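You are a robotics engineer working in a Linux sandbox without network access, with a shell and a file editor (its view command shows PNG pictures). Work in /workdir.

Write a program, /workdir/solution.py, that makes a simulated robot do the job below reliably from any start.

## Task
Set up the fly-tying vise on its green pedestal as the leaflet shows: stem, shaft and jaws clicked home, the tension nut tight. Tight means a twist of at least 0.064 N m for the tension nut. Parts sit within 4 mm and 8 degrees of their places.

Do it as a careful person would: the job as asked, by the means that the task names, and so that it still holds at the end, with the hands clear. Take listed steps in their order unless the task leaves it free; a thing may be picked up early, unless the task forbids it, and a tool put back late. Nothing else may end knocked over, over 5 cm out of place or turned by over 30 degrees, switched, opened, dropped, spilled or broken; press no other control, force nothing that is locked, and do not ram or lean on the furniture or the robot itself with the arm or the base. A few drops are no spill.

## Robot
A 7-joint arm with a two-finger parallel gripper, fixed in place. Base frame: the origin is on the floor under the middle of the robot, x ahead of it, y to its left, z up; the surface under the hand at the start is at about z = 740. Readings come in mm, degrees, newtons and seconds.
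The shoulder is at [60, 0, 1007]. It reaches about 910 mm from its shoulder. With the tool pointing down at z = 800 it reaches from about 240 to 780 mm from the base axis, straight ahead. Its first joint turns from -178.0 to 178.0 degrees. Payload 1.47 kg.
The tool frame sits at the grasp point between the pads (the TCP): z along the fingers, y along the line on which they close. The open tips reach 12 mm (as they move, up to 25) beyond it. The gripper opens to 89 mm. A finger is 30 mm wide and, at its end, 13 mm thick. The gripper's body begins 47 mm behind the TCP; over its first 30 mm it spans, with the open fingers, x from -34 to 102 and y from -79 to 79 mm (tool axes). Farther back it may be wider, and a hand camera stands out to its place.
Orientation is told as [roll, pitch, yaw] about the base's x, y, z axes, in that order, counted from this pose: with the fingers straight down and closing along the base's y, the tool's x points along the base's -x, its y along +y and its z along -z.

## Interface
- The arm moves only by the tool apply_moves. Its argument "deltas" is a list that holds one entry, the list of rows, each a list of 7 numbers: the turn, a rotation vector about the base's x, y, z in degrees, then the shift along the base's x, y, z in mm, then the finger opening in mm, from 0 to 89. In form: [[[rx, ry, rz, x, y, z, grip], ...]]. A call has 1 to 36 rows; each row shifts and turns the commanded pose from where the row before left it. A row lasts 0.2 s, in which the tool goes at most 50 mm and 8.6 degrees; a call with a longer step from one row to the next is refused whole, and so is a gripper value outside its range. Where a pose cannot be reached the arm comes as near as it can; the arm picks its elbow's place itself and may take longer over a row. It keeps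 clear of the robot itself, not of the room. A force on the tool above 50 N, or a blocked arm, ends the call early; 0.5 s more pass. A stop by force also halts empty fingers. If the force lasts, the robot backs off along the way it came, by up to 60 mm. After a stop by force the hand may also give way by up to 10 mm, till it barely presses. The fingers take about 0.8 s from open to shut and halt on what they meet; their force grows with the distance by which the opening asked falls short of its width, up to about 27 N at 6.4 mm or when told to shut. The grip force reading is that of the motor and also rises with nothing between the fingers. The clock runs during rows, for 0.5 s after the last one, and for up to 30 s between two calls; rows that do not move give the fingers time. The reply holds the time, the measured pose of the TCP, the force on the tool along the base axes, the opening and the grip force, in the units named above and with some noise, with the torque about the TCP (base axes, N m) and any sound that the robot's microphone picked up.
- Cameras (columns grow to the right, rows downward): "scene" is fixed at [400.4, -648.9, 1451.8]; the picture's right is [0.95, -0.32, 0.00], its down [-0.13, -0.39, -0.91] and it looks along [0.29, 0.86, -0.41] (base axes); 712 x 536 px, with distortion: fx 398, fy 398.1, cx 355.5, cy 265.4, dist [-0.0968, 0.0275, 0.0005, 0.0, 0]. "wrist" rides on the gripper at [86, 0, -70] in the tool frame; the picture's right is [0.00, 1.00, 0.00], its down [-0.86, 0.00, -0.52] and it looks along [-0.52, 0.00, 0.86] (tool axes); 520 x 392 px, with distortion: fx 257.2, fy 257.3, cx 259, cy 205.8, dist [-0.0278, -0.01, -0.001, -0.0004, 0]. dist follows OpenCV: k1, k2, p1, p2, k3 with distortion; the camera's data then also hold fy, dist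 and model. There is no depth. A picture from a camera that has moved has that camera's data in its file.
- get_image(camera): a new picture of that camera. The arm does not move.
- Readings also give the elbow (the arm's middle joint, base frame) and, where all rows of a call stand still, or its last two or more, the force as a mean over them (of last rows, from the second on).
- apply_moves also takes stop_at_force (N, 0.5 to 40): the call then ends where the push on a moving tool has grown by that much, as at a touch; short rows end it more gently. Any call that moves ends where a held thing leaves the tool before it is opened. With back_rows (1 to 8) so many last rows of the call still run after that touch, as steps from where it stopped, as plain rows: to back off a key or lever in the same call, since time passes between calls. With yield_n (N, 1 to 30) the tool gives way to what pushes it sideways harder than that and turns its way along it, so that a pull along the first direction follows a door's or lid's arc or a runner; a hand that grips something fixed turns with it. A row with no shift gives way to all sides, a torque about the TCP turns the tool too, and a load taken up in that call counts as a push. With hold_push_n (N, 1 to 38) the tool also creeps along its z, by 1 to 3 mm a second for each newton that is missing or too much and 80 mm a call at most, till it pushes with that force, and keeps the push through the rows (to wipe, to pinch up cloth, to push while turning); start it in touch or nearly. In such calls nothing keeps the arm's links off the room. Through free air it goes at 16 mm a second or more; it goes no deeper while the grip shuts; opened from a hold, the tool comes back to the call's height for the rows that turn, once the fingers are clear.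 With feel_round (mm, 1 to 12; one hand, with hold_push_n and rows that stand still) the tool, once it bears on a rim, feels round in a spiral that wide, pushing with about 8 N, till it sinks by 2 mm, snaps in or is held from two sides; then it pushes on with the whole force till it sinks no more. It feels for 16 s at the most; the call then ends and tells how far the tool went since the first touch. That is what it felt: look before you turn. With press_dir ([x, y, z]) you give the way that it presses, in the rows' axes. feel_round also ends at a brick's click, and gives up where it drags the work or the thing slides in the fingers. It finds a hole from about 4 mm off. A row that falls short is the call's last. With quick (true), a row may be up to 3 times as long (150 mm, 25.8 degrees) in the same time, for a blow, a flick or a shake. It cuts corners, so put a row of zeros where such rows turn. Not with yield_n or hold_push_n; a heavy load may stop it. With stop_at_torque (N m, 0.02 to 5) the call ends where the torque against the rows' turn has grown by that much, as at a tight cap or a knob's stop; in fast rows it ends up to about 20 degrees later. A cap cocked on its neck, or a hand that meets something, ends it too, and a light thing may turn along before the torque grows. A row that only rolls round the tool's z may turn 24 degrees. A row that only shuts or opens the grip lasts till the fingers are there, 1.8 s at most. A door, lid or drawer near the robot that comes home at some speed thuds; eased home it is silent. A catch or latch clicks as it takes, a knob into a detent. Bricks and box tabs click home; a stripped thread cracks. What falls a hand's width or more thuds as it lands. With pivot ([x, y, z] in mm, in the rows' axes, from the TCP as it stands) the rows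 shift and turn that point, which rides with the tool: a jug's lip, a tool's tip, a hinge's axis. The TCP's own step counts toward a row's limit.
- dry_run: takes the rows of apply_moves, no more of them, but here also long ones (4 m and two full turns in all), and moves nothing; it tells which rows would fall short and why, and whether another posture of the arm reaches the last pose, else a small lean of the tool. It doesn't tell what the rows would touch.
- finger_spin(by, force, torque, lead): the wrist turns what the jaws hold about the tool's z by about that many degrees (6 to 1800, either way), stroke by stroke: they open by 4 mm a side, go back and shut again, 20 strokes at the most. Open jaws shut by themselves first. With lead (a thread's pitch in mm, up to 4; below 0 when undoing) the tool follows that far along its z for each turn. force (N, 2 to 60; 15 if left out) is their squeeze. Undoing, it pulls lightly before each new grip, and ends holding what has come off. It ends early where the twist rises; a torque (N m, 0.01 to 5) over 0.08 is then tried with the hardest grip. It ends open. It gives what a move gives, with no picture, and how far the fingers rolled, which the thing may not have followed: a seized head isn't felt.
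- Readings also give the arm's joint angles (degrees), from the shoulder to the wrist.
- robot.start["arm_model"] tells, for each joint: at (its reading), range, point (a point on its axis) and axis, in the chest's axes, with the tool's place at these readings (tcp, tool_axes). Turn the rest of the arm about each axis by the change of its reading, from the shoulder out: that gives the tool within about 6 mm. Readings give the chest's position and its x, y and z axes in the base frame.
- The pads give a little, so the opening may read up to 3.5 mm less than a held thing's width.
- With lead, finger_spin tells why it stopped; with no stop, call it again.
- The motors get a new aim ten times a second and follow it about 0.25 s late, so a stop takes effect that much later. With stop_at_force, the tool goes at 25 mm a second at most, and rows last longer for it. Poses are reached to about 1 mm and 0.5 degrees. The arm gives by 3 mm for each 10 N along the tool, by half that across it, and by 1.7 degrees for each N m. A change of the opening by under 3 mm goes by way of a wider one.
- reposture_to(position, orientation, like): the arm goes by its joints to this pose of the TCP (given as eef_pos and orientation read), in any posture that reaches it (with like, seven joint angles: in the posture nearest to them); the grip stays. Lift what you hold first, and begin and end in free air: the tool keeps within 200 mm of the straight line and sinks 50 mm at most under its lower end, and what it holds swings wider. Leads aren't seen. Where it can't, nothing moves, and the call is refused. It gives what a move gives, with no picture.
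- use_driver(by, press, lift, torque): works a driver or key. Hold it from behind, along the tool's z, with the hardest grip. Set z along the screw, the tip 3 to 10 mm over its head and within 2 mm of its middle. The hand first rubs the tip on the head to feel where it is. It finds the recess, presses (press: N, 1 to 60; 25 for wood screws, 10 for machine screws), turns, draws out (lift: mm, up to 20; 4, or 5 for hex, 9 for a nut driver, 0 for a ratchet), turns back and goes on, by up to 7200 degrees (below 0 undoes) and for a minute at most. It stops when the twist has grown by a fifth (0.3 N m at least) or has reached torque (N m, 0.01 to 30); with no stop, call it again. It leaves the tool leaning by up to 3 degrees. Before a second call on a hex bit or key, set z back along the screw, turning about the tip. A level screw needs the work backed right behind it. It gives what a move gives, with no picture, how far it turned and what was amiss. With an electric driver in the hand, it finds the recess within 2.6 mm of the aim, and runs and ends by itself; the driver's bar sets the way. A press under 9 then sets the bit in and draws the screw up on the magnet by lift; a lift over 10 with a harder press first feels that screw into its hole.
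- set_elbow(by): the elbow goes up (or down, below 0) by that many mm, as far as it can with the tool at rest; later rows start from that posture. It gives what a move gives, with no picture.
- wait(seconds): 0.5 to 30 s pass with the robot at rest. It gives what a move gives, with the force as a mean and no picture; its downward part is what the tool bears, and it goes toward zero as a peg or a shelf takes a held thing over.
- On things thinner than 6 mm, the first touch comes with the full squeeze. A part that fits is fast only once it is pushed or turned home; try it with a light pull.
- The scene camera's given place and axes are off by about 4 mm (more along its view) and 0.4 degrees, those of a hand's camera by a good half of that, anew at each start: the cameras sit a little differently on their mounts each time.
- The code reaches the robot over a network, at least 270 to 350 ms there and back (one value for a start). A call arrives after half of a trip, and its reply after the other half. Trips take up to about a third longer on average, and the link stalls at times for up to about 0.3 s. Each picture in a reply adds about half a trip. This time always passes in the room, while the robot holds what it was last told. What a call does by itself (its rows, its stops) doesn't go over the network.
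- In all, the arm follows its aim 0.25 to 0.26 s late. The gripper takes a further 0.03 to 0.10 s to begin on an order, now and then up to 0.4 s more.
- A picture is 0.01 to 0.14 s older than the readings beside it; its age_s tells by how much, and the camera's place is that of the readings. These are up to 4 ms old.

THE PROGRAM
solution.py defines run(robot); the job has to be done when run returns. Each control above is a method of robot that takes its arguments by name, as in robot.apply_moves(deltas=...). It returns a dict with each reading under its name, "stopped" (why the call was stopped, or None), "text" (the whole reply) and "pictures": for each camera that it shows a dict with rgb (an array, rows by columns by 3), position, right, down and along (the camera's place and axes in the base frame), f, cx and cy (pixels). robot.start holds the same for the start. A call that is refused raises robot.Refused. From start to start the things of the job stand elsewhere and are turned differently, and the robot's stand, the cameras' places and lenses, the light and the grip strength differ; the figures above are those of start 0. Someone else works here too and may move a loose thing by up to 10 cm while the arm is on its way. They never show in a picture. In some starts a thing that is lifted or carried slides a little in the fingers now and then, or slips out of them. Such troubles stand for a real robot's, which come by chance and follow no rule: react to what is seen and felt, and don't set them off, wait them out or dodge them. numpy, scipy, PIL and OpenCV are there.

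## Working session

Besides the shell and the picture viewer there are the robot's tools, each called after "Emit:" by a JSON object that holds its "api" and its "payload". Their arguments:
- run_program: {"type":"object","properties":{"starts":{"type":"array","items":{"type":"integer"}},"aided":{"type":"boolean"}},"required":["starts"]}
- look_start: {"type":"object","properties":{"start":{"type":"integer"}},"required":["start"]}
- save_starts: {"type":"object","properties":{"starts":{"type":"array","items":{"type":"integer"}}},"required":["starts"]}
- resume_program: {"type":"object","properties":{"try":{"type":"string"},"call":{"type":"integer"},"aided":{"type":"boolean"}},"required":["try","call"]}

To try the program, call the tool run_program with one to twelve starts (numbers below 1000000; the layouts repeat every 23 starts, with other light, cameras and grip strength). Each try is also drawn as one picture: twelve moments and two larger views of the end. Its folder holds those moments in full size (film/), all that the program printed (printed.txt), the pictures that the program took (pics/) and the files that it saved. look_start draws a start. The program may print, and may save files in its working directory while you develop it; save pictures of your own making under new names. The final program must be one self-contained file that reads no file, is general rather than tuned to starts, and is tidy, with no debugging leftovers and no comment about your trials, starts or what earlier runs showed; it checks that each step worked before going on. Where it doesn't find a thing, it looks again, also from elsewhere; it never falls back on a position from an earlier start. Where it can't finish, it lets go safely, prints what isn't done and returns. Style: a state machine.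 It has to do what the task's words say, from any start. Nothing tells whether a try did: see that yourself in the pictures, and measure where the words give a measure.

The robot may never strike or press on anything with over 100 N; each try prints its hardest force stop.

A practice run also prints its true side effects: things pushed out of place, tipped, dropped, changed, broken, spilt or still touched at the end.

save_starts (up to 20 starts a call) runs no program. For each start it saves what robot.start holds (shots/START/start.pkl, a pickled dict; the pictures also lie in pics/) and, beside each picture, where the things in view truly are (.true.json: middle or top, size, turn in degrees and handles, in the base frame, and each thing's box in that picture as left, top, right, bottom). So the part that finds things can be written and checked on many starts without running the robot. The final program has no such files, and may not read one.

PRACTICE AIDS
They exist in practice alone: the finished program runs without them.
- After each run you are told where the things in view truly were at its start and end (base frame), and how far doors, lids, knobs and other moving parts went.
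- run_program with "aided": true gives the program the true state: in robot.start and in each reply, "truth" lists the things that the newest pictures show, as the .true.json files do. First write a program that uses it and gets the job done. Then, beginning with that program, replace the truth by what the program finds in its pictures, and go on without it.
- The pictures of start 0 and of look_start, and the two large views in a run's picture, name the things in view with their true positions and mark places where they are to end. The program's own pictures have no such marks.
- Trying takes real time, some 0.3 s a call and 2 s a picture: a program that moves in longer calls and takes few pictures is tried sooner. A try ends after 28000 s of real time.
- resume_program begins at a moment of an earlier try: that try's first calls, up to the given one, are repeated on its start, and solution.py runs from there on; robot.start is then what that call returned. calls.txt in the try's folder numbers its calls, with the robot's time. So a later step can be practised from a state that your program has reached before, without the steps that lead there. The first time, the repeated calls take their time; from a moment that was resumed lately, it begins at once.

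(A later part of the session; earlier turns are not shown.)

```bash
cd /workdir; cat src/g_find.py; cat dev/hook.py dev/res.sh dev/build.py dev/q.py dev/x_drop.py dev/v.sh dev/ed.py
```

```text
# ---------------------------------------------------------------------------
# Finding things in pictures.
# ---------------------------------------------------------------------------

CELL = 4.0
CELL_LINE = np.arange(-960, 961, CELL)
CELLS = np.stack(np.meshgrid(CELL_LINE + SHOULDER[0], CELL_LINE, [TABLE]), -1)[:, :, 0]
GREEN, BLUE, BRIGHT = np.float32([[-0.6, 1, -0.4], [-1, 0, 1], [0.3, 0.5, 0.2]])
COLOURS = {"red": lambda colours: colours @ GREEN < -0.25,
           "yellow": lambda colours: colours @ GREEN > 0.12,
           "blue": lambda colours: (colours @ (BLUE - 2 * GREEN) > 0.25) & (colours @ BLUE > 0.05)
           & (colours @ BRIGHT > -0.7),
           "pale": lambda colours: (colours @ BRIGHT > 0.05) & (np.abs(colours @ BLUE + 0.52) < 0.38),
           "black": lambda colours: colours @ BRIGHT < -0.8,
           "any": lambda colours: colours @ BRIGHT < np.inf}


def plan_view(pictures, within):
    """The pictures' colours laid out on the table's level, and where they reach."""
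    points = CELLS + 5 * Z
    total, weights = np.zeros(CELLS.shape), np.zeros(CELLS.shape[:2])
    for picture in pictures:
        near = np.linalg.norm(points - picture.eye, axis=2) < within
        near[near] = picture.shows(points[near])
        weight = (300 / np.linalg.norm(points[near] - picture.eye, axis=1)) ** 6
        total[near] += picture.read(picture.logs, picture.project(points[near])[0]) * weight[:, None]
        weights[near] += weight
    return total / np.maximum(weights, 1e-9)[..., None], weights > 0


def rectangles(view, size, yaws, count=1):
    """Where the view is high on a rectangle and low round it: contrasts and poses."""
    reach = int(norm(size) / 2 / CELL) + 8
    offsets = np.stack(np.meshgrid(*[np.arange(-reach, reach + 1) * CELL] * 2), -1)
    maps = []
    for yaw in yaws:
        outside = (np.abs(offsets @ rotation(Z * yaw)[:2, :2]) - vec(*size) / 2).max(2)
        inner, rim = (outside < 0) * (1.0 + 2 * (outside > -20)), (outside > 0) & (outside < 20)
        maps.append(cv2.filter2D(np.float32(view), -1, np.float32(inner / inner.sum() - rim / rim.sum()),
                                 borderType=cv2.BORDER_CONSTANT))
    best, found = np.max(maps, 0), []
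    for _ in range(count):
        cell = np.unravel_index(best.argmax(), best.shape)
        found.append((best[cell], pose(CELLS[cell], rotation(Z * yaws[np.argmax([each[cell] for each in maps])]))))
        best[np.linalg.norm(CELLS - CELLS[cell], axis=2) < min(size)] = -9
    return found


class Overview:
    """What pictures from above show of the table. Colours are taken relative to
    the table's own blue, which frees them of the light's."""

    def __init__(self, pictures, within=600):
        self.pictures = pictures
        colours, self.seen = plan_view(pictures, within)
        blue = colours @ BLUE
        self.cloth = np.median(colours[self.seen & (blue > np.percentile(blue[self.seen], 85) - 0.15)], 0)
        green, blue, bright = ((colours - self.cloth) @ measure for measure in (GREEN, BLUE, BRIGHT))
        self.bare = self.seen & (np.abs(blue) < 0.22) & (np.abs(bright) < 0.4)
        wide = cv2.morphologyEx(np.uint8(self.bare), cv2.MORPH_OPEN, np.ones((4, 4)))
        self.top = cv2.fillConvexPoly(wide * 0, cv2.convexHull(cv2.findNonZero(wide)), 1).astype(bool)
        self.green = self.top & (green > 0.045) & (blue > -0.85) & (blue < -0.2)
        self.wood = self.top & self.seen & (blue < -0.85)
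        self.white = self.seen & (bright > 0.25) & (blue > -0.8)

    def green_patch(self):
        return rectangles(self.green, PEDESTAL_SIZE[:2], range(0, 180, 5))[0]

    def pedestal(self):
        _, at = self.green_patch()
        guesses = [search(PEDESTAL, at @ turn(Z, half), 10, range(-6, 7, 2), self.pictures) for half in (0, 180)]
        return best_fit(PEDESTAL, guesses, FLAT, self.pictures)

    def boards(self):
        """The better way to give the two squares of wood to the two boards."""
        squares = [at for _, at in rectangles(self.wood, (BOARD_SIDE, BOARD_SIDE), range(0, 90, 3), 2)]
        matches = [[best_fit(shape, [at @ shift(BOARD_TOP * Z) @ turn(Z, angle) for angle in (0, 90, 180, 270)],
                             FLAT, self.pictures) for at in squares] for shape in BOARDS.values()]
        pairs = (matches[0][0], matches[1][1]), (matches[0][1], matches[1][0])
        return dict(zip(BOARDS, max(pairs, key=lambda pair: pair[0].score + pair[1].score)))

    def leaflet(self, ahead):
        """The leaflet's pose, if it shows; it faces the robot from about that bearing."""
        view = self.white * 1.0 - self.bare
        contrast, at = rectangles(view, (420, 40), ahead - 90 + np.arange(-40, 41, 2))[0]
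        return at @ shift(0, -20, 0) if contrast > 0.4 else None


FLAT = (5, 5, 0.01, 0.01, 0.01, 3)


def best_fit(shape, guesses, spread, pictures, screens=()):
    return max((fit(shape, guess, spread, pictures, screens) for guess in guesses), key=lambda match: match.score)


def nearest(pictures, point, most=5):
    return sorted((picture for picture in pictures if picture.shows(point[None])[0]),
                  key=lambda picture: norm(picture.eye - point))[:most]


def mean_reading(pictures, points, reading):
    """The mean over the pictures of reading(picture, pixels, pixels per mm) at each point."""
    total, count = np.zeros(len(points)), np.full(len(points), 1e-3)
    for picture in pictures:
        distances = np.linalg.norm(points - picture.eye, axis=1)
        shown = picture.shows(points) & (distances < 480)
        if shown.any():
            scale = picture.focal[0] / np.median(distances[shown])
            total[shown] += reading(picture, picture.project(points[shown])[0], scale)
            count[shown] += 1
    return total / count


def busy(pictures, points):
    """Whether edges run more than one way near each point."""
    def crossing(picture, pixels, scale):
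        edges = picture.read(picture.edge_map(int(np.clip(9 * scale, 4, 16))), pixels)
        return np.minimum(edges[:, :4], edges[:, 4:]).mean(1) / 255
    return mean_reading(pictures, points, crossing) > 0.15


def coloured(pictures, points, colour, cloth):
    """Whether the colour shows near each point."""
    def share(picture, pixels, scale):
        return picture.read(cv2.blur(np.float32(COLOURS[colour](picture.logs - cloth)), [int(30 * scale)] * 2), pixels)
    return mean_reading(pictures, points, share) > 0.018


def resting_poses(part, ups):
    """Poses of the part on the level z = 0, with its mark over the origin."""
    poses, cloud = [], part.shape.cloud
    for up in ups:
        at = pose(axes=frame(up).T)
        at = shift(-apply(at, part.mark) * (1, 1, 0) - apply(at, cloud)[:, 2].min() * Z) @ at
        reach = np.linalg.norm(apply(at, cloud)[:, :2], axis=1).max()
        count = 1 if part.spins > 4 and abs(up[2]) > 0.99 else int(np.clip(reach, 18, 90))
        poses += [turn(Z, 360 * k / count) @ at for k in range(count)]
    return poses


def candidates(part, ups, spots, pictures, most=6):
    """The best matches of the part, resting at any of the spots."""
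    shape, rests = part.shape, resting_poses(part, ups)
    large = shape.radius > 30
    poses = scattered(rests, spots[(np.round(spots[:, :2] / CELL) % 2 == 0).all(1)] if large else spots)
    ratings = rate(shape, poses, pictures, 4 if large else 2)
    middles, polished = poses[:, :3, :3] @ shape.middle + poses[:, :3, 3], []
    while len(polished) < 3 * most and len(poses) and ratings.max() > 0.15:
        k = ratings.argmax()
        polished.append(polish(shape, poses[k], (3, 3, 3, 7, 7, 4) if large else (2, 2, 3, 10, 10, 10), pictures))
        alike = np.abs(poses[:, :3, 2] @ poses[k, :3, 2]) > 0.7
        ratings[(np.linalg.norm(middles - middles[k], axis=1) < 12) & alike] = 0
    polished.sort(key=lambda pair: -pair[1])
    return [fit(shape, at, (3, 3, 3, 6, 6, 6), nearest(pictures, apply(at, shape.middle)), schedule=FINE)
            for at, _ in polished[:most]]


def find_parts(names, pictures, world, cells, any_way_up):
    """Looks for parts that are not in the world, and puts those found into it."""
    if "leaflet" in world.poses:
        across, back = apply(inverse(world.poses["leaflet"]), cells)[:, :2].T
        cells = cells[(back < -5) | (np.abs(across) > 215 + 0.8 * back)]
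    spots = np.c_[cells[:, :2], world.level(cells)]
    spots = spots[busy(pictures, spots + 6 * Z)]
    known = world.cloud(("pedestal", *BOARDS))
    spots = spots[KDTree(known).query(spots + 6 * Z)[0] > 7]
    queue = []
    for name in names:
        part = PARTS[name]
        ups = part.ups if any_way_up or part.spins > 4 else [Z]
        likely = spots[coloured(pictures, spots + 12 * Z, part.colour, world.cloth)]
        for match in candidates(part, ups, likely, pictures):
            mark = apply(match.at, part.mark)
            if (-5 < world.height(part.shape, match.at) < 11
                    and coloured(pictures, mark[None], part.colour, world.cloth)[0]
                    and not any(other == name and norm(mark - spot) < 10 for other, spot in world.blanks)):
                queue.append((match.score, name, match))
    while queue:
        queue.sort(key=lambda entry: entry[0] + 0.2 * (PARTS[entry[1]].shape.radius > 30))
        score, name, match = queue.pop()
        if name not in world.poses and score > 0.3:
            shape = PARTS[name].shape
            own = match.own_score(world.screens(apply(match.at, shape.middle), within=shape.radius + 20))
            if own < score:
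                queue.append((own, name, match))
            else:
                world.put(name, shape, match.at)


def take_stock(world, pictures, calibrate):
    """Puts into the world what pictures of the whole table show."""
    view = Overview(pictures)
    if "pedestal" not in world.poses:
        world.put("pedestal", PEDESTAL, view.pedestal().at)
    elif fit(PEDESTAL, world.poses["pedestal"], FLAT, pictures, world.screens(world.poses["pedestal"][:3, 3])
             ).score < 0.3 < (match := view.pedestal()).score:
        world.move("pedestal", match.at)
    for name, match in view.boards().items():
        world.put(name, BOARDS[name], match.at)
    for name in ("pedestal", *BOARDS) if calibrate else ():
        shape = world.shapes[name]
        world.put(name, shape, fit(shape, world.poses[name], FLAT, pictures, schedule=FINE, calibrate=True).at)
    outline = max(cv2.findContours(np.uint8(view.top), cv2.RETR_EXTERNAL, cv2.CHAIN_APPROX_NONE)[0], key=len)[:, 0]
    world.border, world.cloth, world.floor = CELLS[outline[:, 1], outline[:, 0]], view.cloth, TABLE
    leaflet = view.leaflet(bearing(world.poses["pedestal"][:3, 3] - SHOULDER))
    if leaflet is not None:
        world.put("leaflet", LEAFLET, leaflet)
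    wanted = [name for name, part in PARTS.items() if name not in world.mounted
              and not (name in world.poses and world.height(part.shape, world.poses[name]) > 30)]
    for name in wanted:
        world.drop(name)
    for name in filter(HOLDERS.get, wanted):
        shape, seat = PARTS[name].shape, world.poses[HOLDERS[name][0]] @ HOLDERS[name][1]
        match = fit(shape, seat, (2, 2, 0.5, 1, 1, 1), nearest(pictures, apply(seat, shape.middle)), schedule=FINE)
        if match.score > 0.25 and name not in world.handled:
            world.put(name, shape, match.at)
    for any_way_up in (False, True):
        find_parts([name for name in wanted if name not in world.poses and (any_way_up or name not in world.handled)],
                   pictures, world, CELLS[view.top & view.seen], any_way_up)


def laid_flat(part, match, world, pictures, screens):
    """The match of a small part that stands about level, made exactly so if that fits as well."""
    shape, at = part.shape, match.at
    if shape.radius > 40 or abs(at[2, 2]) < 0.985:
        return match
    middle = apply(at, shape.middle)
    axes = frame(Z * at[2, 2], at[:3, 0])
    level = pose(middle - axes @ shape.middle, axes)
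    height = world.height(shape, level)
    rests = abs(height) < 2.5
    flat = fit(shape, shift(-height * rests * Z) @ level, (2, 2, 0.01 if rests else 2, 0.01, 0.01, 3), pictures,
               screens, FINE)
    return flat if flat.score > match.score - 0.04 else match


def by_mouth(at, pictures, screens=()):
    """Of the cup's pose and that pose upside down, the one that has its mouth where the pictures do."""
    shape, mouth = PARTS[CUP].shape, Shape(1).circle(CUP_HEIGHT * Z, Z, CUP_BORE)
    mouth.solids = shape.solids
    return max((at, at @ turn(X, 180, shape.middle)),
               key=lambda each: fit(mouth, each, [0.1] * 6, pictures, screens, FINE[-1:]).support)


def close_match(part, world, pictures):
    """The part's pose in close pictures of where it was last seen."""
    shape, guess, others = part.shape, world.poses[part.name], world.without(part.name)
    screens = others.screens(apply(guess, shape.middle), within=shape.radius + 90)
    spread = (2, 2, 1, 1.5, 1.5, 2) if world.in_holder(part.name) else (3, 3, 3, 5, 5, 5)
    guesses = [guess, polish(shape, guess, (4, 4, 3, 6, 6, 5), pictures)[0]]
    match = best_fit(shape, guesses, spread, pictures, screens)
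    if match.score < 0.5:
        cells = CELLS[np.linalg.norm((CELLS - apply(guess, part.mark))[..., :2], axis=2) < 22]
        found = candidates(part, part.ups, np.c_[cells[:, :2], world.level(cells)], pictures, 3)
        match = max([match] + [fit(shape, each.at, spread, pictures, screens, FINE) for each in found],
                    key=lambda each: each.score)
    if part.name == CUP:
        match.at = by_mouth(match.at, pictures, screens)
    match = laid_flat(part, match, world, pictures, screens)
    if -3 < (height := world.height(shape, match.at)) < 0:
        match.at = shift(-height * Z) @ match.at
    if part.spins > 4 and abs(match.at[2, 2]) < 0.9999:
        match.at = pose(match.at[:3, 3], frame(match.at[:3, 2], Z))
    match.score = match.own_score(screens)
    return match
import pickle, time, os, traceback, sys
np.set_printoptions(suppress=True,linewidth=200,precision=2)
TN={'red spool':'thread spool','yellow spool':'thread spool','stacker cup':'stacker cup','stacker funnel':'stacker funnel','stem':'vise stem','stop collar':'stop collar','bobbin cradle':'bobbin cradle','spacer sleeve':'spacer sleeve','sight arm':'sight plate arm','sight plate':'sight plate','head':'vise head','shaft':'rotary shaft','washer':'friction washer','crank':'crank handle','tension nut':'tension nut','jaws':'vise jaw','pedestal':'vise pedestal'}
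def L(*a):
    with open('log.txt','a') as f: print(*a,file=f)
def fmt(at): return '%s r%s'%(at[:3,3].round(1),rotvec(at).round(1))
def extra(reply):
    keys=('time_s','eef_pos','orientation','contact_force','moment','opening','gripper_force','joint angles','elbow','chest','mean force','joints allow','stops so far')
    return ' | '.join(l[:200] for l in reply['text'].split('\n') if l.strip() and not l.startswith(keys))
< truncated lines 275-283 >
...=(255*(im/255.)**.7).astype(np.uint8)
        for u in uv@M[:,:2].T+M[:,2]: cv2.circle(im,(int(u[0]*8),int(u[1]*8)),5,(0,255,0),-1,cv2.LINE_AA,3)
        cv2.putText(im,'%d %s'%(R.n,tag),(3,14),0,.45,(0,255,255),1); ims.append(im)
    cv2.imwrite('f%04d_%s.jpg'%(R.n,tag.replace(' ','_')),np.hstack(ims),[1,88])
class Recorder:
    def __init__(s,robot,n):
        s.r=robot; s.start=robot.start; s.Refused=robot.Refused; s.n=n; s.last=[]; s.t=0
        if n: s.start=s.wait(seconds=.5)
    def __getattr__(s,name):
        def call(**k):
            try: d=getattr(s.r,name)(**k)
            except s.r.Refused as e: L('  ',s.n,name,'REFUSED',e,{x:np.round(y,1) for x,y in k.items() if x!='deltas'}); raise
            s.n+=1
            if d.get('truth'): s.last=d['truth']
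            if name!='get_image':
                s.t=d['time_s']; e=extra(d)
                a={x:y for x,y in k.items() if x not in('deltas','press_dir')}
                if 'deltas' in k: a['sum']=np.array(k['deltas'][0])[:,3:6].sum(0).round(1).tolist(); a['n']=len(k['deltas'][0]); a['grip']=round(k['deltas'][0][-1][6],1)
                if name=='reposture_to':
                    a=''; er=np.abs(forward(vec(*d['joint angles']))[1]-forward(k['like'])[1]).max()
                    if er>12: e+=' ELBOW %.0f %s'%(er,np.round(k['like']))
                    if norm(vec(*d['contact_force']))>3.5: e+=' FORCE'
                if J.held is not None and J.transfer and not J.parking and name!='reposture_to':
                    axes=Rotation.from_euler("xyz",d["orientation"],degrees=True).as_matrix()@TOOL_DOWN
                    o=(J.transfer.goal-blend(forward(vec(*d['joint angles']))[0],pose(d['eef_pos'],axes),.2)@J.held)[:3,3]; l=o@J.transfer.way
                    e='left %.1f side %s '%(l,(o-l*J.transfer.way).round(1))+e
                L('  ',s.n,name[:5],str(a).replace("'",''),'t',d['time_s'],d['eef_pos'],'F',d['contact_force'],'op',d['opening'],e)
            return d
        return call
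def truth(name,at):
    if name not in TN or not R.last: return ''
    c=apply(at,(PARTS[name].shape if name in PARTS else PEDESTAL).middle); T=[t for t in R.last if t['name']==TN[name]]
    if not T: return 'no truth'
    t=min(T,key=lambda t:norm(c-t['centre'])); return 'err %s'%(c-t['centre']).round(1)
def dump(tag,pictures,**more):
    pickle.dump(([{k:v for k,v in q.__dict__.items() if k in('focal','centre','size','rgb','carrier','mount','opening')} for q in pictures],freeze(J),more),open('p%04d_%s.pkl'%(R.n,tag.replace(' ','_')),'wb'))
def freeze(J):
    w=J.world
    d={k:v for k,v in J.__dict__.items() if k in('ahead','last_seen','to_park','avoid','parking','turned','stale','tight','to_review','reviewing')}; d['unchecked']=J.unchecked and J.unchecked.name
    return d,{k:v for k,v in w.__dict__.items() if k not in('shapes','cache')},J.arm.mount,J.arm.clicks
def thaw(J,z):
    d,wd,mount,J.arm.clicks=z; J.tight=NUT in d.pop('fast',()); J.__dict__.update(d); J.unchecked=PARTS.get(d.get('unchecked')); J.world.__dict__.update(wd); J.arm.mount[:]=mount
    J.world.shapes={n:PARTS[n].shape if n in PARTS else {**BOARDS,'pedestal':PEDESTAL,'leaflet':LEAFLET}[n] for n in J.world.poses}
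_measure=Job.measure
def measure(s,name,guesses,spread,pictures):
    m=_measure(s,name,guesses,spread,pictures); shape=PARTS[name].shape if name in PARTS else s.world.shapes[name]
    rel=''
    if name in PARTS and STATE[0]!='take': g=s.world.poses['pedestal']; rel='rel %s r%s'%(((inverse(g)@m.at)[:3,3]-PARTS[name].goal[:3,3]).round(1),rotvec(inverse(g)@m.at@inverse(PARTS[name].goal)).round(1))
    L(' measure',name,'%.2f'%m.score,'moved',(m.at-guesses[0])[:3,3].round(1),rotvec(m.at@inverse(guesses[0])).round(1),rel,truth(name,m.at),len(pictures))
    if name!='pedestal' or m.score<.5: snap(STATE[0]+' '+name,shape,m.at,pictures,s.world.screens(apply(m.at,shape.middle),(name,)))
    if m.score<.36 and STATE[0]!='take': dump(STATE[0]+' '+name,pictures,guesses=guesses)
    return m
Job.measure=measure
_close=close_match
def close_match(part,world,pictures):
    m=_close(part,world,pictures); g=world.poses[part.name]
    L(' close',part.name,'%.2f'%m.score,fmt(m.at),'moved',(apply(m.at,part.shape.middle)-apply(g,part.shape.middle)).round(1),'tilt %.0f'%angle_between(m.at[:3,2],Z),truth(part.name,m.at),len(pictures))
    snap('find '+part.name,part.shape,m.at,pictures,world.screens(apply(m.at,part.shape.middle),(part.name,)))
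    if m.score<.45 or part.name==CUP: dump('find '+part.name,pictures)
    return m
_imp=Job.take_imprint
def take_imprint(s,picture):
    _imp(s,picture); s.ref=picture
Job.take_imprint=take_imprint
_slid=Job.slid
def slid(s):
    old,ref,imp,hang=s.held,s.ref,s.imprint,s.hanging; P=[]; sh=s.sight_held
    s.sight_held=lambda:(P.append(sh()),P[0])[1]
    try: r=_slid(s)
    finally: del s.sight_held
    T=[t for t in R.last if t['name']==TN[s.part.name]]; c=apply(s.arm.tool@s.held,s.part.shape.middle)
    tr=(s.arm.tool[:3,:3].T@(min(T,key=lambda t:norm(c-t['centre']))['centre']-c)).round(1) if T else ''
    mo=s.held@inverse(old); same=imp.agreement(np.eye(4),P[0])
    L(' slid',r,'true',tr,'%.2f'%same,*(('-> %.2f'%imp.agreement(mo,P[0]),(apply(mo,15*Z)-15*Z).round(1),rotvec(mo).round(1)) if r else ()))
    snap('held '+s.part.name,s.part.shape,s.held,[ref]+P)
    if r or same<.5: dump('held '+s.part.name,[ref]+P,old=old,hang=hang,tool=s.arm.tool)
    return r
Job.slid=slid
_stock=take_stock
def take_stock(world,pictures,calibrate):
    if not calibrate or len(pictures)>16: dump('survey',pictures)
    _stock(world,pictures,calibrate); L(' stock',len(pictures),'missing',[n for n in PARTS if n not in world.poses],'leaflet' in world.poses)
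_parts=find_parts
def find_parts(names,pictures,world,cells,any_way_up):
    if STATE[0]=='hunt': dump('hunt',pictures,cells=cells,names=names)
    _parts(names,pictures,world,cells,any_way_up)
    if STATE[0]=='hunt': L(' hunt',names,[fmt(world.poses[n]) for n in names if n in world.poses])
STATE=['']
_move=World.move
def move(s,name,at):
    if name in BOARDS:
        T=[t for t in R.last if t['name']==name.replace(' board',' parts board')]
        L(' board',name,'moved',(at-s.poses[name])[:3,3].round(1),rotvec(at@inverse(s.poses[name])).round(1),*[('err',(s.poses[name][:3,3]-t['centre'])[:2].round(1),(at[:3,3]-t['centre'])[:2].round(1)) for t in T])
    _move(s,name,at)
World.move=move
def wrap_state(name):
    f=getattr(Job,name)
    def g(s):
        STATE[0]=name; c=time.process_time()
        if name in('choose','turn_pedestal') and s.held is None: pickle.dump(freeze(s),open('ck%04d.pkl'%R.n,'wb'))
        L('>',R.n,name,s.part and s.part.name,'cpu %.0f'%c)
        if name=='choose' and STOP and (STOP in s.world.mounted or STOP=='turned' and s.turned) and not s.unchecked: raise SystemExit
        try: r=f(s)
        except Setback as e: L('! SETBACK',R.n,name,s.part and s.part.name,e); raise
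        if name=='calibrate': L(' mount',fmt(inverse(CAMERA_MOUNT)@s.arm.mount),'ped',fmt(s.world.poses['pedestal']),truth('pedestal',s.world.poses['pedestal']))
        if name=='plan' and s.transfer: T=s.transfer; L(' plan','park' if s.parking else 'fit','g%.1f c%.1f'%(T.grasp.cost,T.cost),'lean %.0f/%.0f'%(angle_between((T.at@T.grasp.tool)[:3,2],-Z) if T.at is not None else -1,angle_between((T.goal@T.grasp.tool)[:3,2],-Z)),'short',T.short,'w',T.grasp.width,fmt(T.grasp.tool),'%.0fs'%(time.process_time()-c))
        if name=='turn_pedestal': L(' drags',''.join('S' if h is AT_SOCKET else 'R' for h,_ in s.drags),'park',s.to_park,'%.0fs'%(time.process_time()-c))
        return r
    g.__name__=name; setattr(Job,name,g)
for name in 'find_pedestal survey calibrate choose aim find hunt plan slide take carry lay_down put_on slot_in tighten let_go check regrip press_down straighten turn_pedestal drag recover inspect give_up finish'.split(): wrap_state(name)
RESUME=None; STOP=None
def run(robot):
    global R,J
    J=Job.__new__(Job); J.held=None
    R=Recorder(robot,int(RESUME[-8:-4]) if RESUME else 0); J.__init__(R); t=time.time()
    if RESUME:
        thaw(J,pickle.load(open(RESUME,'rb'))); J.find_pedestal=J.choose
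    try: J.run()
    except SystemExit: pass
    except Exception: L(traceback.format_exc()); print(traceback.format_exc()[-900:])
    print('calls',R.n,'t %.0f cpu %.0f real %.0f'%(R.t,time.process_time(),time.time()-t))
#!/bin/sh
# res.sh [checkpoint [stop]] : dev build
cd /workdir/dev; sed "s|^RESUME=None; STOP=None|RESUME=$( [ -n "$1" ] && [ "$1" != - ] && echo "'/workdir/runs/$1.pkl'" || echo None); STOP=$( [ -n "$2" ] && echo "'$2'" || echo None)|" hook.py > /tmp/hook_built.py; python build.py /tmp/hook_built.py; grep "^RESUME" ../solution.py
"""build.py [extra files...] : concatenates src/*.py (+ extras) into solution.py"""
import sys,glob
def source(extra=()):
    return '\n\n'.join(open(f).read().rstrip('\n')+'\n' for f in sorted(glob.glob('/workdir/src/*.py'))+list(extra))
def load(g):
    for f in sorted(glob.glob('/workdir/src/*.py')): exec(compile(open(f).read(),f,'exec'),g)
if __name__=='__main__':
    open('/workdir/solution.py','w').write(source(sys.argv[1:]))
import sys,glob,pickle,time
src=''.join(open(f).read()+'\n' for f in sorted(glob.glob('/workdir/src/*.py')))
exec(compile(src,'src','exec'))
exec(open('/workdir/dev/hook.py').read().split('_measure=Job.measure')[0])
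class Stub:
    Refused=KeyError
    start={'opening':89,'stopped':None,'joint angles':[0,0,0,90,0,90,0],'text':'','orientation':[0,0,0],'eef_pos':[400,0,1000]}
def load(f):
    z=pickle.load(open(f if f[0]=='/' else '/workdir/runs/'+f,'rb')); J=Job(Stub()); P=[]; more={}
    if len(z)==3:
        for d in z[0]:
            p=Picture.__new__(Picture); p.__dict__.update(d); p.maps={}; P.append(p)
        more=z[2]; z=z[1]
    thaw(J,z); return J,P,more
class R: n=0

import json
def shots(run,last,count):
    fs=sorted(glob.glob('/workdir/runs/%s/pics/*_wrist.png'%run),key=lambda f:int(f.split('/')[-1].split('_')[0]))
    fs=[f for f in fs if int(f.split('/')[-1].split('_')[0])<=last][-count:]
    return [Picture({**json.load(open(f[:-3]+'json')),'rgb':cv2.imread(f)[:,:,::-1].copy()}) for f in fs]
def shots_by_call(run,last,count):
    calls=[l.split() for l in open('/workdir/runs/%s/calls.txt'%run)]
    fs=sorted(glob.glob('/workdir/runs/%s/pics/*_wrist.png'%run),key=lambda f:int(f.split('/')[-1].split('_')[0]))
    n=sum(1 for c in calls if c[0].isdigit() and int(c[0])<=last and c[-1]=='get_image'); tot=sum(1 for c in calls if c[-1]=='get_image')
    off=len(fs)-tot
    return [Picture({**json.load(open(f[:-3]+'json')),'rgb':cv2.imread(f)[:,:,::-1].copy()}) for f in fs[:n+off][-count:]]
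_run=run
def tr(name):
    return [{k:v for k,v in t.items() if k not in('box','name')} for t in R.last if t['name']==TN[name]]
def drop_one(J,name,height):
    part=J.part=PARTS[name]; w=J.world; arm=J.arm; J.parking=True; J.visits.clear()
    st=J.find
    while st!=J.plan: st=st()
    for g in grasps(part):
        pk=sorted(picks(w,part,g),key=lambda p:p[0])
        if pk: break
    else: L('no pick',name); return
    cost,above,at=pk[0]; J.grasp=g; J.transfer=Transfer(g,at,at,-Z,0,above,above,0,0)
    if J.take()!=J.carry: return
    spot=free_poses(w,part,Z,[w.poses['pedestal']],1)[0]; c=apply(spot,part.shape.middle)
    now=arm.tool@J.held; m=apply(now,part.shape.middle)
    T=turn(Z,wrap(bearing(c-SHOULDER)-bearing(m-SHOULDER)),SHOULDER); T=shift(c-apply(T,m)+height*Z)@T
    J.travel(J.posture(T@arm.tool,arm.joints)); J.held=None
    try: arm.fingers(60)
    except Setback: pass
    arm.rest(); J.last_seen[name]=arm.tool[:3,3]; J.exit=None
    st=J.hunt()
    L('DROP',name,tr(name))
    if st!=J.find: L('DROP not found'); return
    middle=apply(w.poses[name],part.shape.middle)
    P=J.look_at(name,middle,95+0.7*part.shape.radius); m=close_match(part,w,P); w.put(name,part.shape,m.at)
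    dump('rest '+name,P,truth=tr(name))
    L('DROP',name,'%.2f'%m.score,'up',m.at[2,:3].round(2),'h %.1f'%w.height(part.shape,m.at),'fell',(apply(m.at,part.shape.middle)-c).round(),truth(name,m.at))
def edge_pinch(J,axis,width):
    w=J.world; arm=J.arm; at=w.poses[PLATE]; c=apply(at,PARTS[PLATE].shape.middle); lv=w.level(c[None])[0]
    across=unit(at[:3,:3]@axis*(1,1,0))
    tools=[pose(vec(*c[:2],lv)+tip_reach(width)*Z,frame(-Z,s*np.cross(across,Z))) for s in(1,-1)]
    tool=min(tools,key=lambda t:(w.posture(t) or (0,99))[1])
    arm.fingers(min(width+6,89)); J.travel(J.posture(shift(30*Z)@tool,arm.joints))
    arm.move(shift(5*Z)@tool,3,4); arm.move(shift(-5*Z)@tool,.7,2)
    arm.fingers(0); L('EDGE',width,'closed',arm.opening)
    try: arm.move(shift(40*Z)@arm.aim,2,10)
    except Setback as e: L('EDGE',e)
    p=arm.look(); cv2.imwrite('edge%d_%d.jpg'%(width,R.n),p.rgb[:,:,::-1]); L('EDGE lifted',arm.opening,tr(PLATE))
    if arm.opening>width-5: arm.move(shift(-42*Z)@arm.aim,2,3)
    arm.fingers(89); arm.move(shift(50*Z)@arm.aim,3,10)
    J.part=PARTS[PLATE]; J.visits.clear(); st=J.find
    while st!=J.plan: st=st()
def run(robot):
    global R,J
    if int(os.getcwd().split('start')[-1])<100: return _run(robot)
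    J=Job.__new__(Job); J.held=None; R=Recorder(robot,0); J.__init__(R)
    st=J.find_pedestal
    while st!=J.choose:
        try: st=st()
        except Setback: st=J.recover
    for name in ('jaws','shaft','head',PLATE,NUT,CUP,'stem'):
        try:
            drop_one(J,name,RANDOM.uniform(50,130))
            if name==PLATE:
                edge_pinch(J,Z,62.6); edge_pinch(J,X,84.5)
        except Exception as e:
            L('DROP ERR',name,traceback.format_exc()[-400:]); J.held=None
            try: J.arm.fingers(60); J.back_out()
            except Exception: pass
#!/bin/sh
# v.sh dir pattern [lines]: log from the first line matching pattern, terse
awk -v pat="$2" '$0 ~ pat {p=1} p' /workdir/runs/$1/log.txt | grep -v "repos.* op [0-9.]* $\|^> .* \(choose\|aim\|plan\|carry\|recover\|take\|find\|let_go\) \|n: 1, grip\|wait\|measure pedestal 0.[5-9]" | sed 's/  */ /g; s/sum: \[0.0, 0.0, 0.0\], //; s/hold_push_n/push/; s/stop_at_force/saf/; s/, grip: 0.0//; s/the tool went since the first touch/went/; s/the commanded pose is now the measured one//; s/the force on the tool changed by as much as was asked/touch/; s/it sank and bears again, or is held from two sides/sank/; s/ t [0-9.]* / /; s/apply //' | cut -c1-${W:-185} | head -${3:-30}
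def sub(f,*pairs):
    f='/workdir/'+f; s=open(f).read()
    for a,b in zip(pairs[::2],pairs[1::2]):
        assert s.count(a)==1,(f,s.count(a),a[:70]); s=s.replace(a,b)
    open(f,'w').write(s)
def method(name,text,f='src/j_job.py',indent='    '):
    import re
    f='/workdir/'+f; s=open(f).read()
    m=re.search(r'^%sdef %s\(.*?(?=^%s[^\s)]|^\S|\Z)'%(indent,name,indent),s,re.S|re.M); assert m,name
    old=m.group(0); tail=old[len(old.rstrip('\n')):]
    open(f,'w').write(s[:m.start()]+text.strip('\n')+tail+s[m.end():] if text else s[:m.start()]+s[m.end():])
def function(f,name,text): method(name,text,f,'')
```

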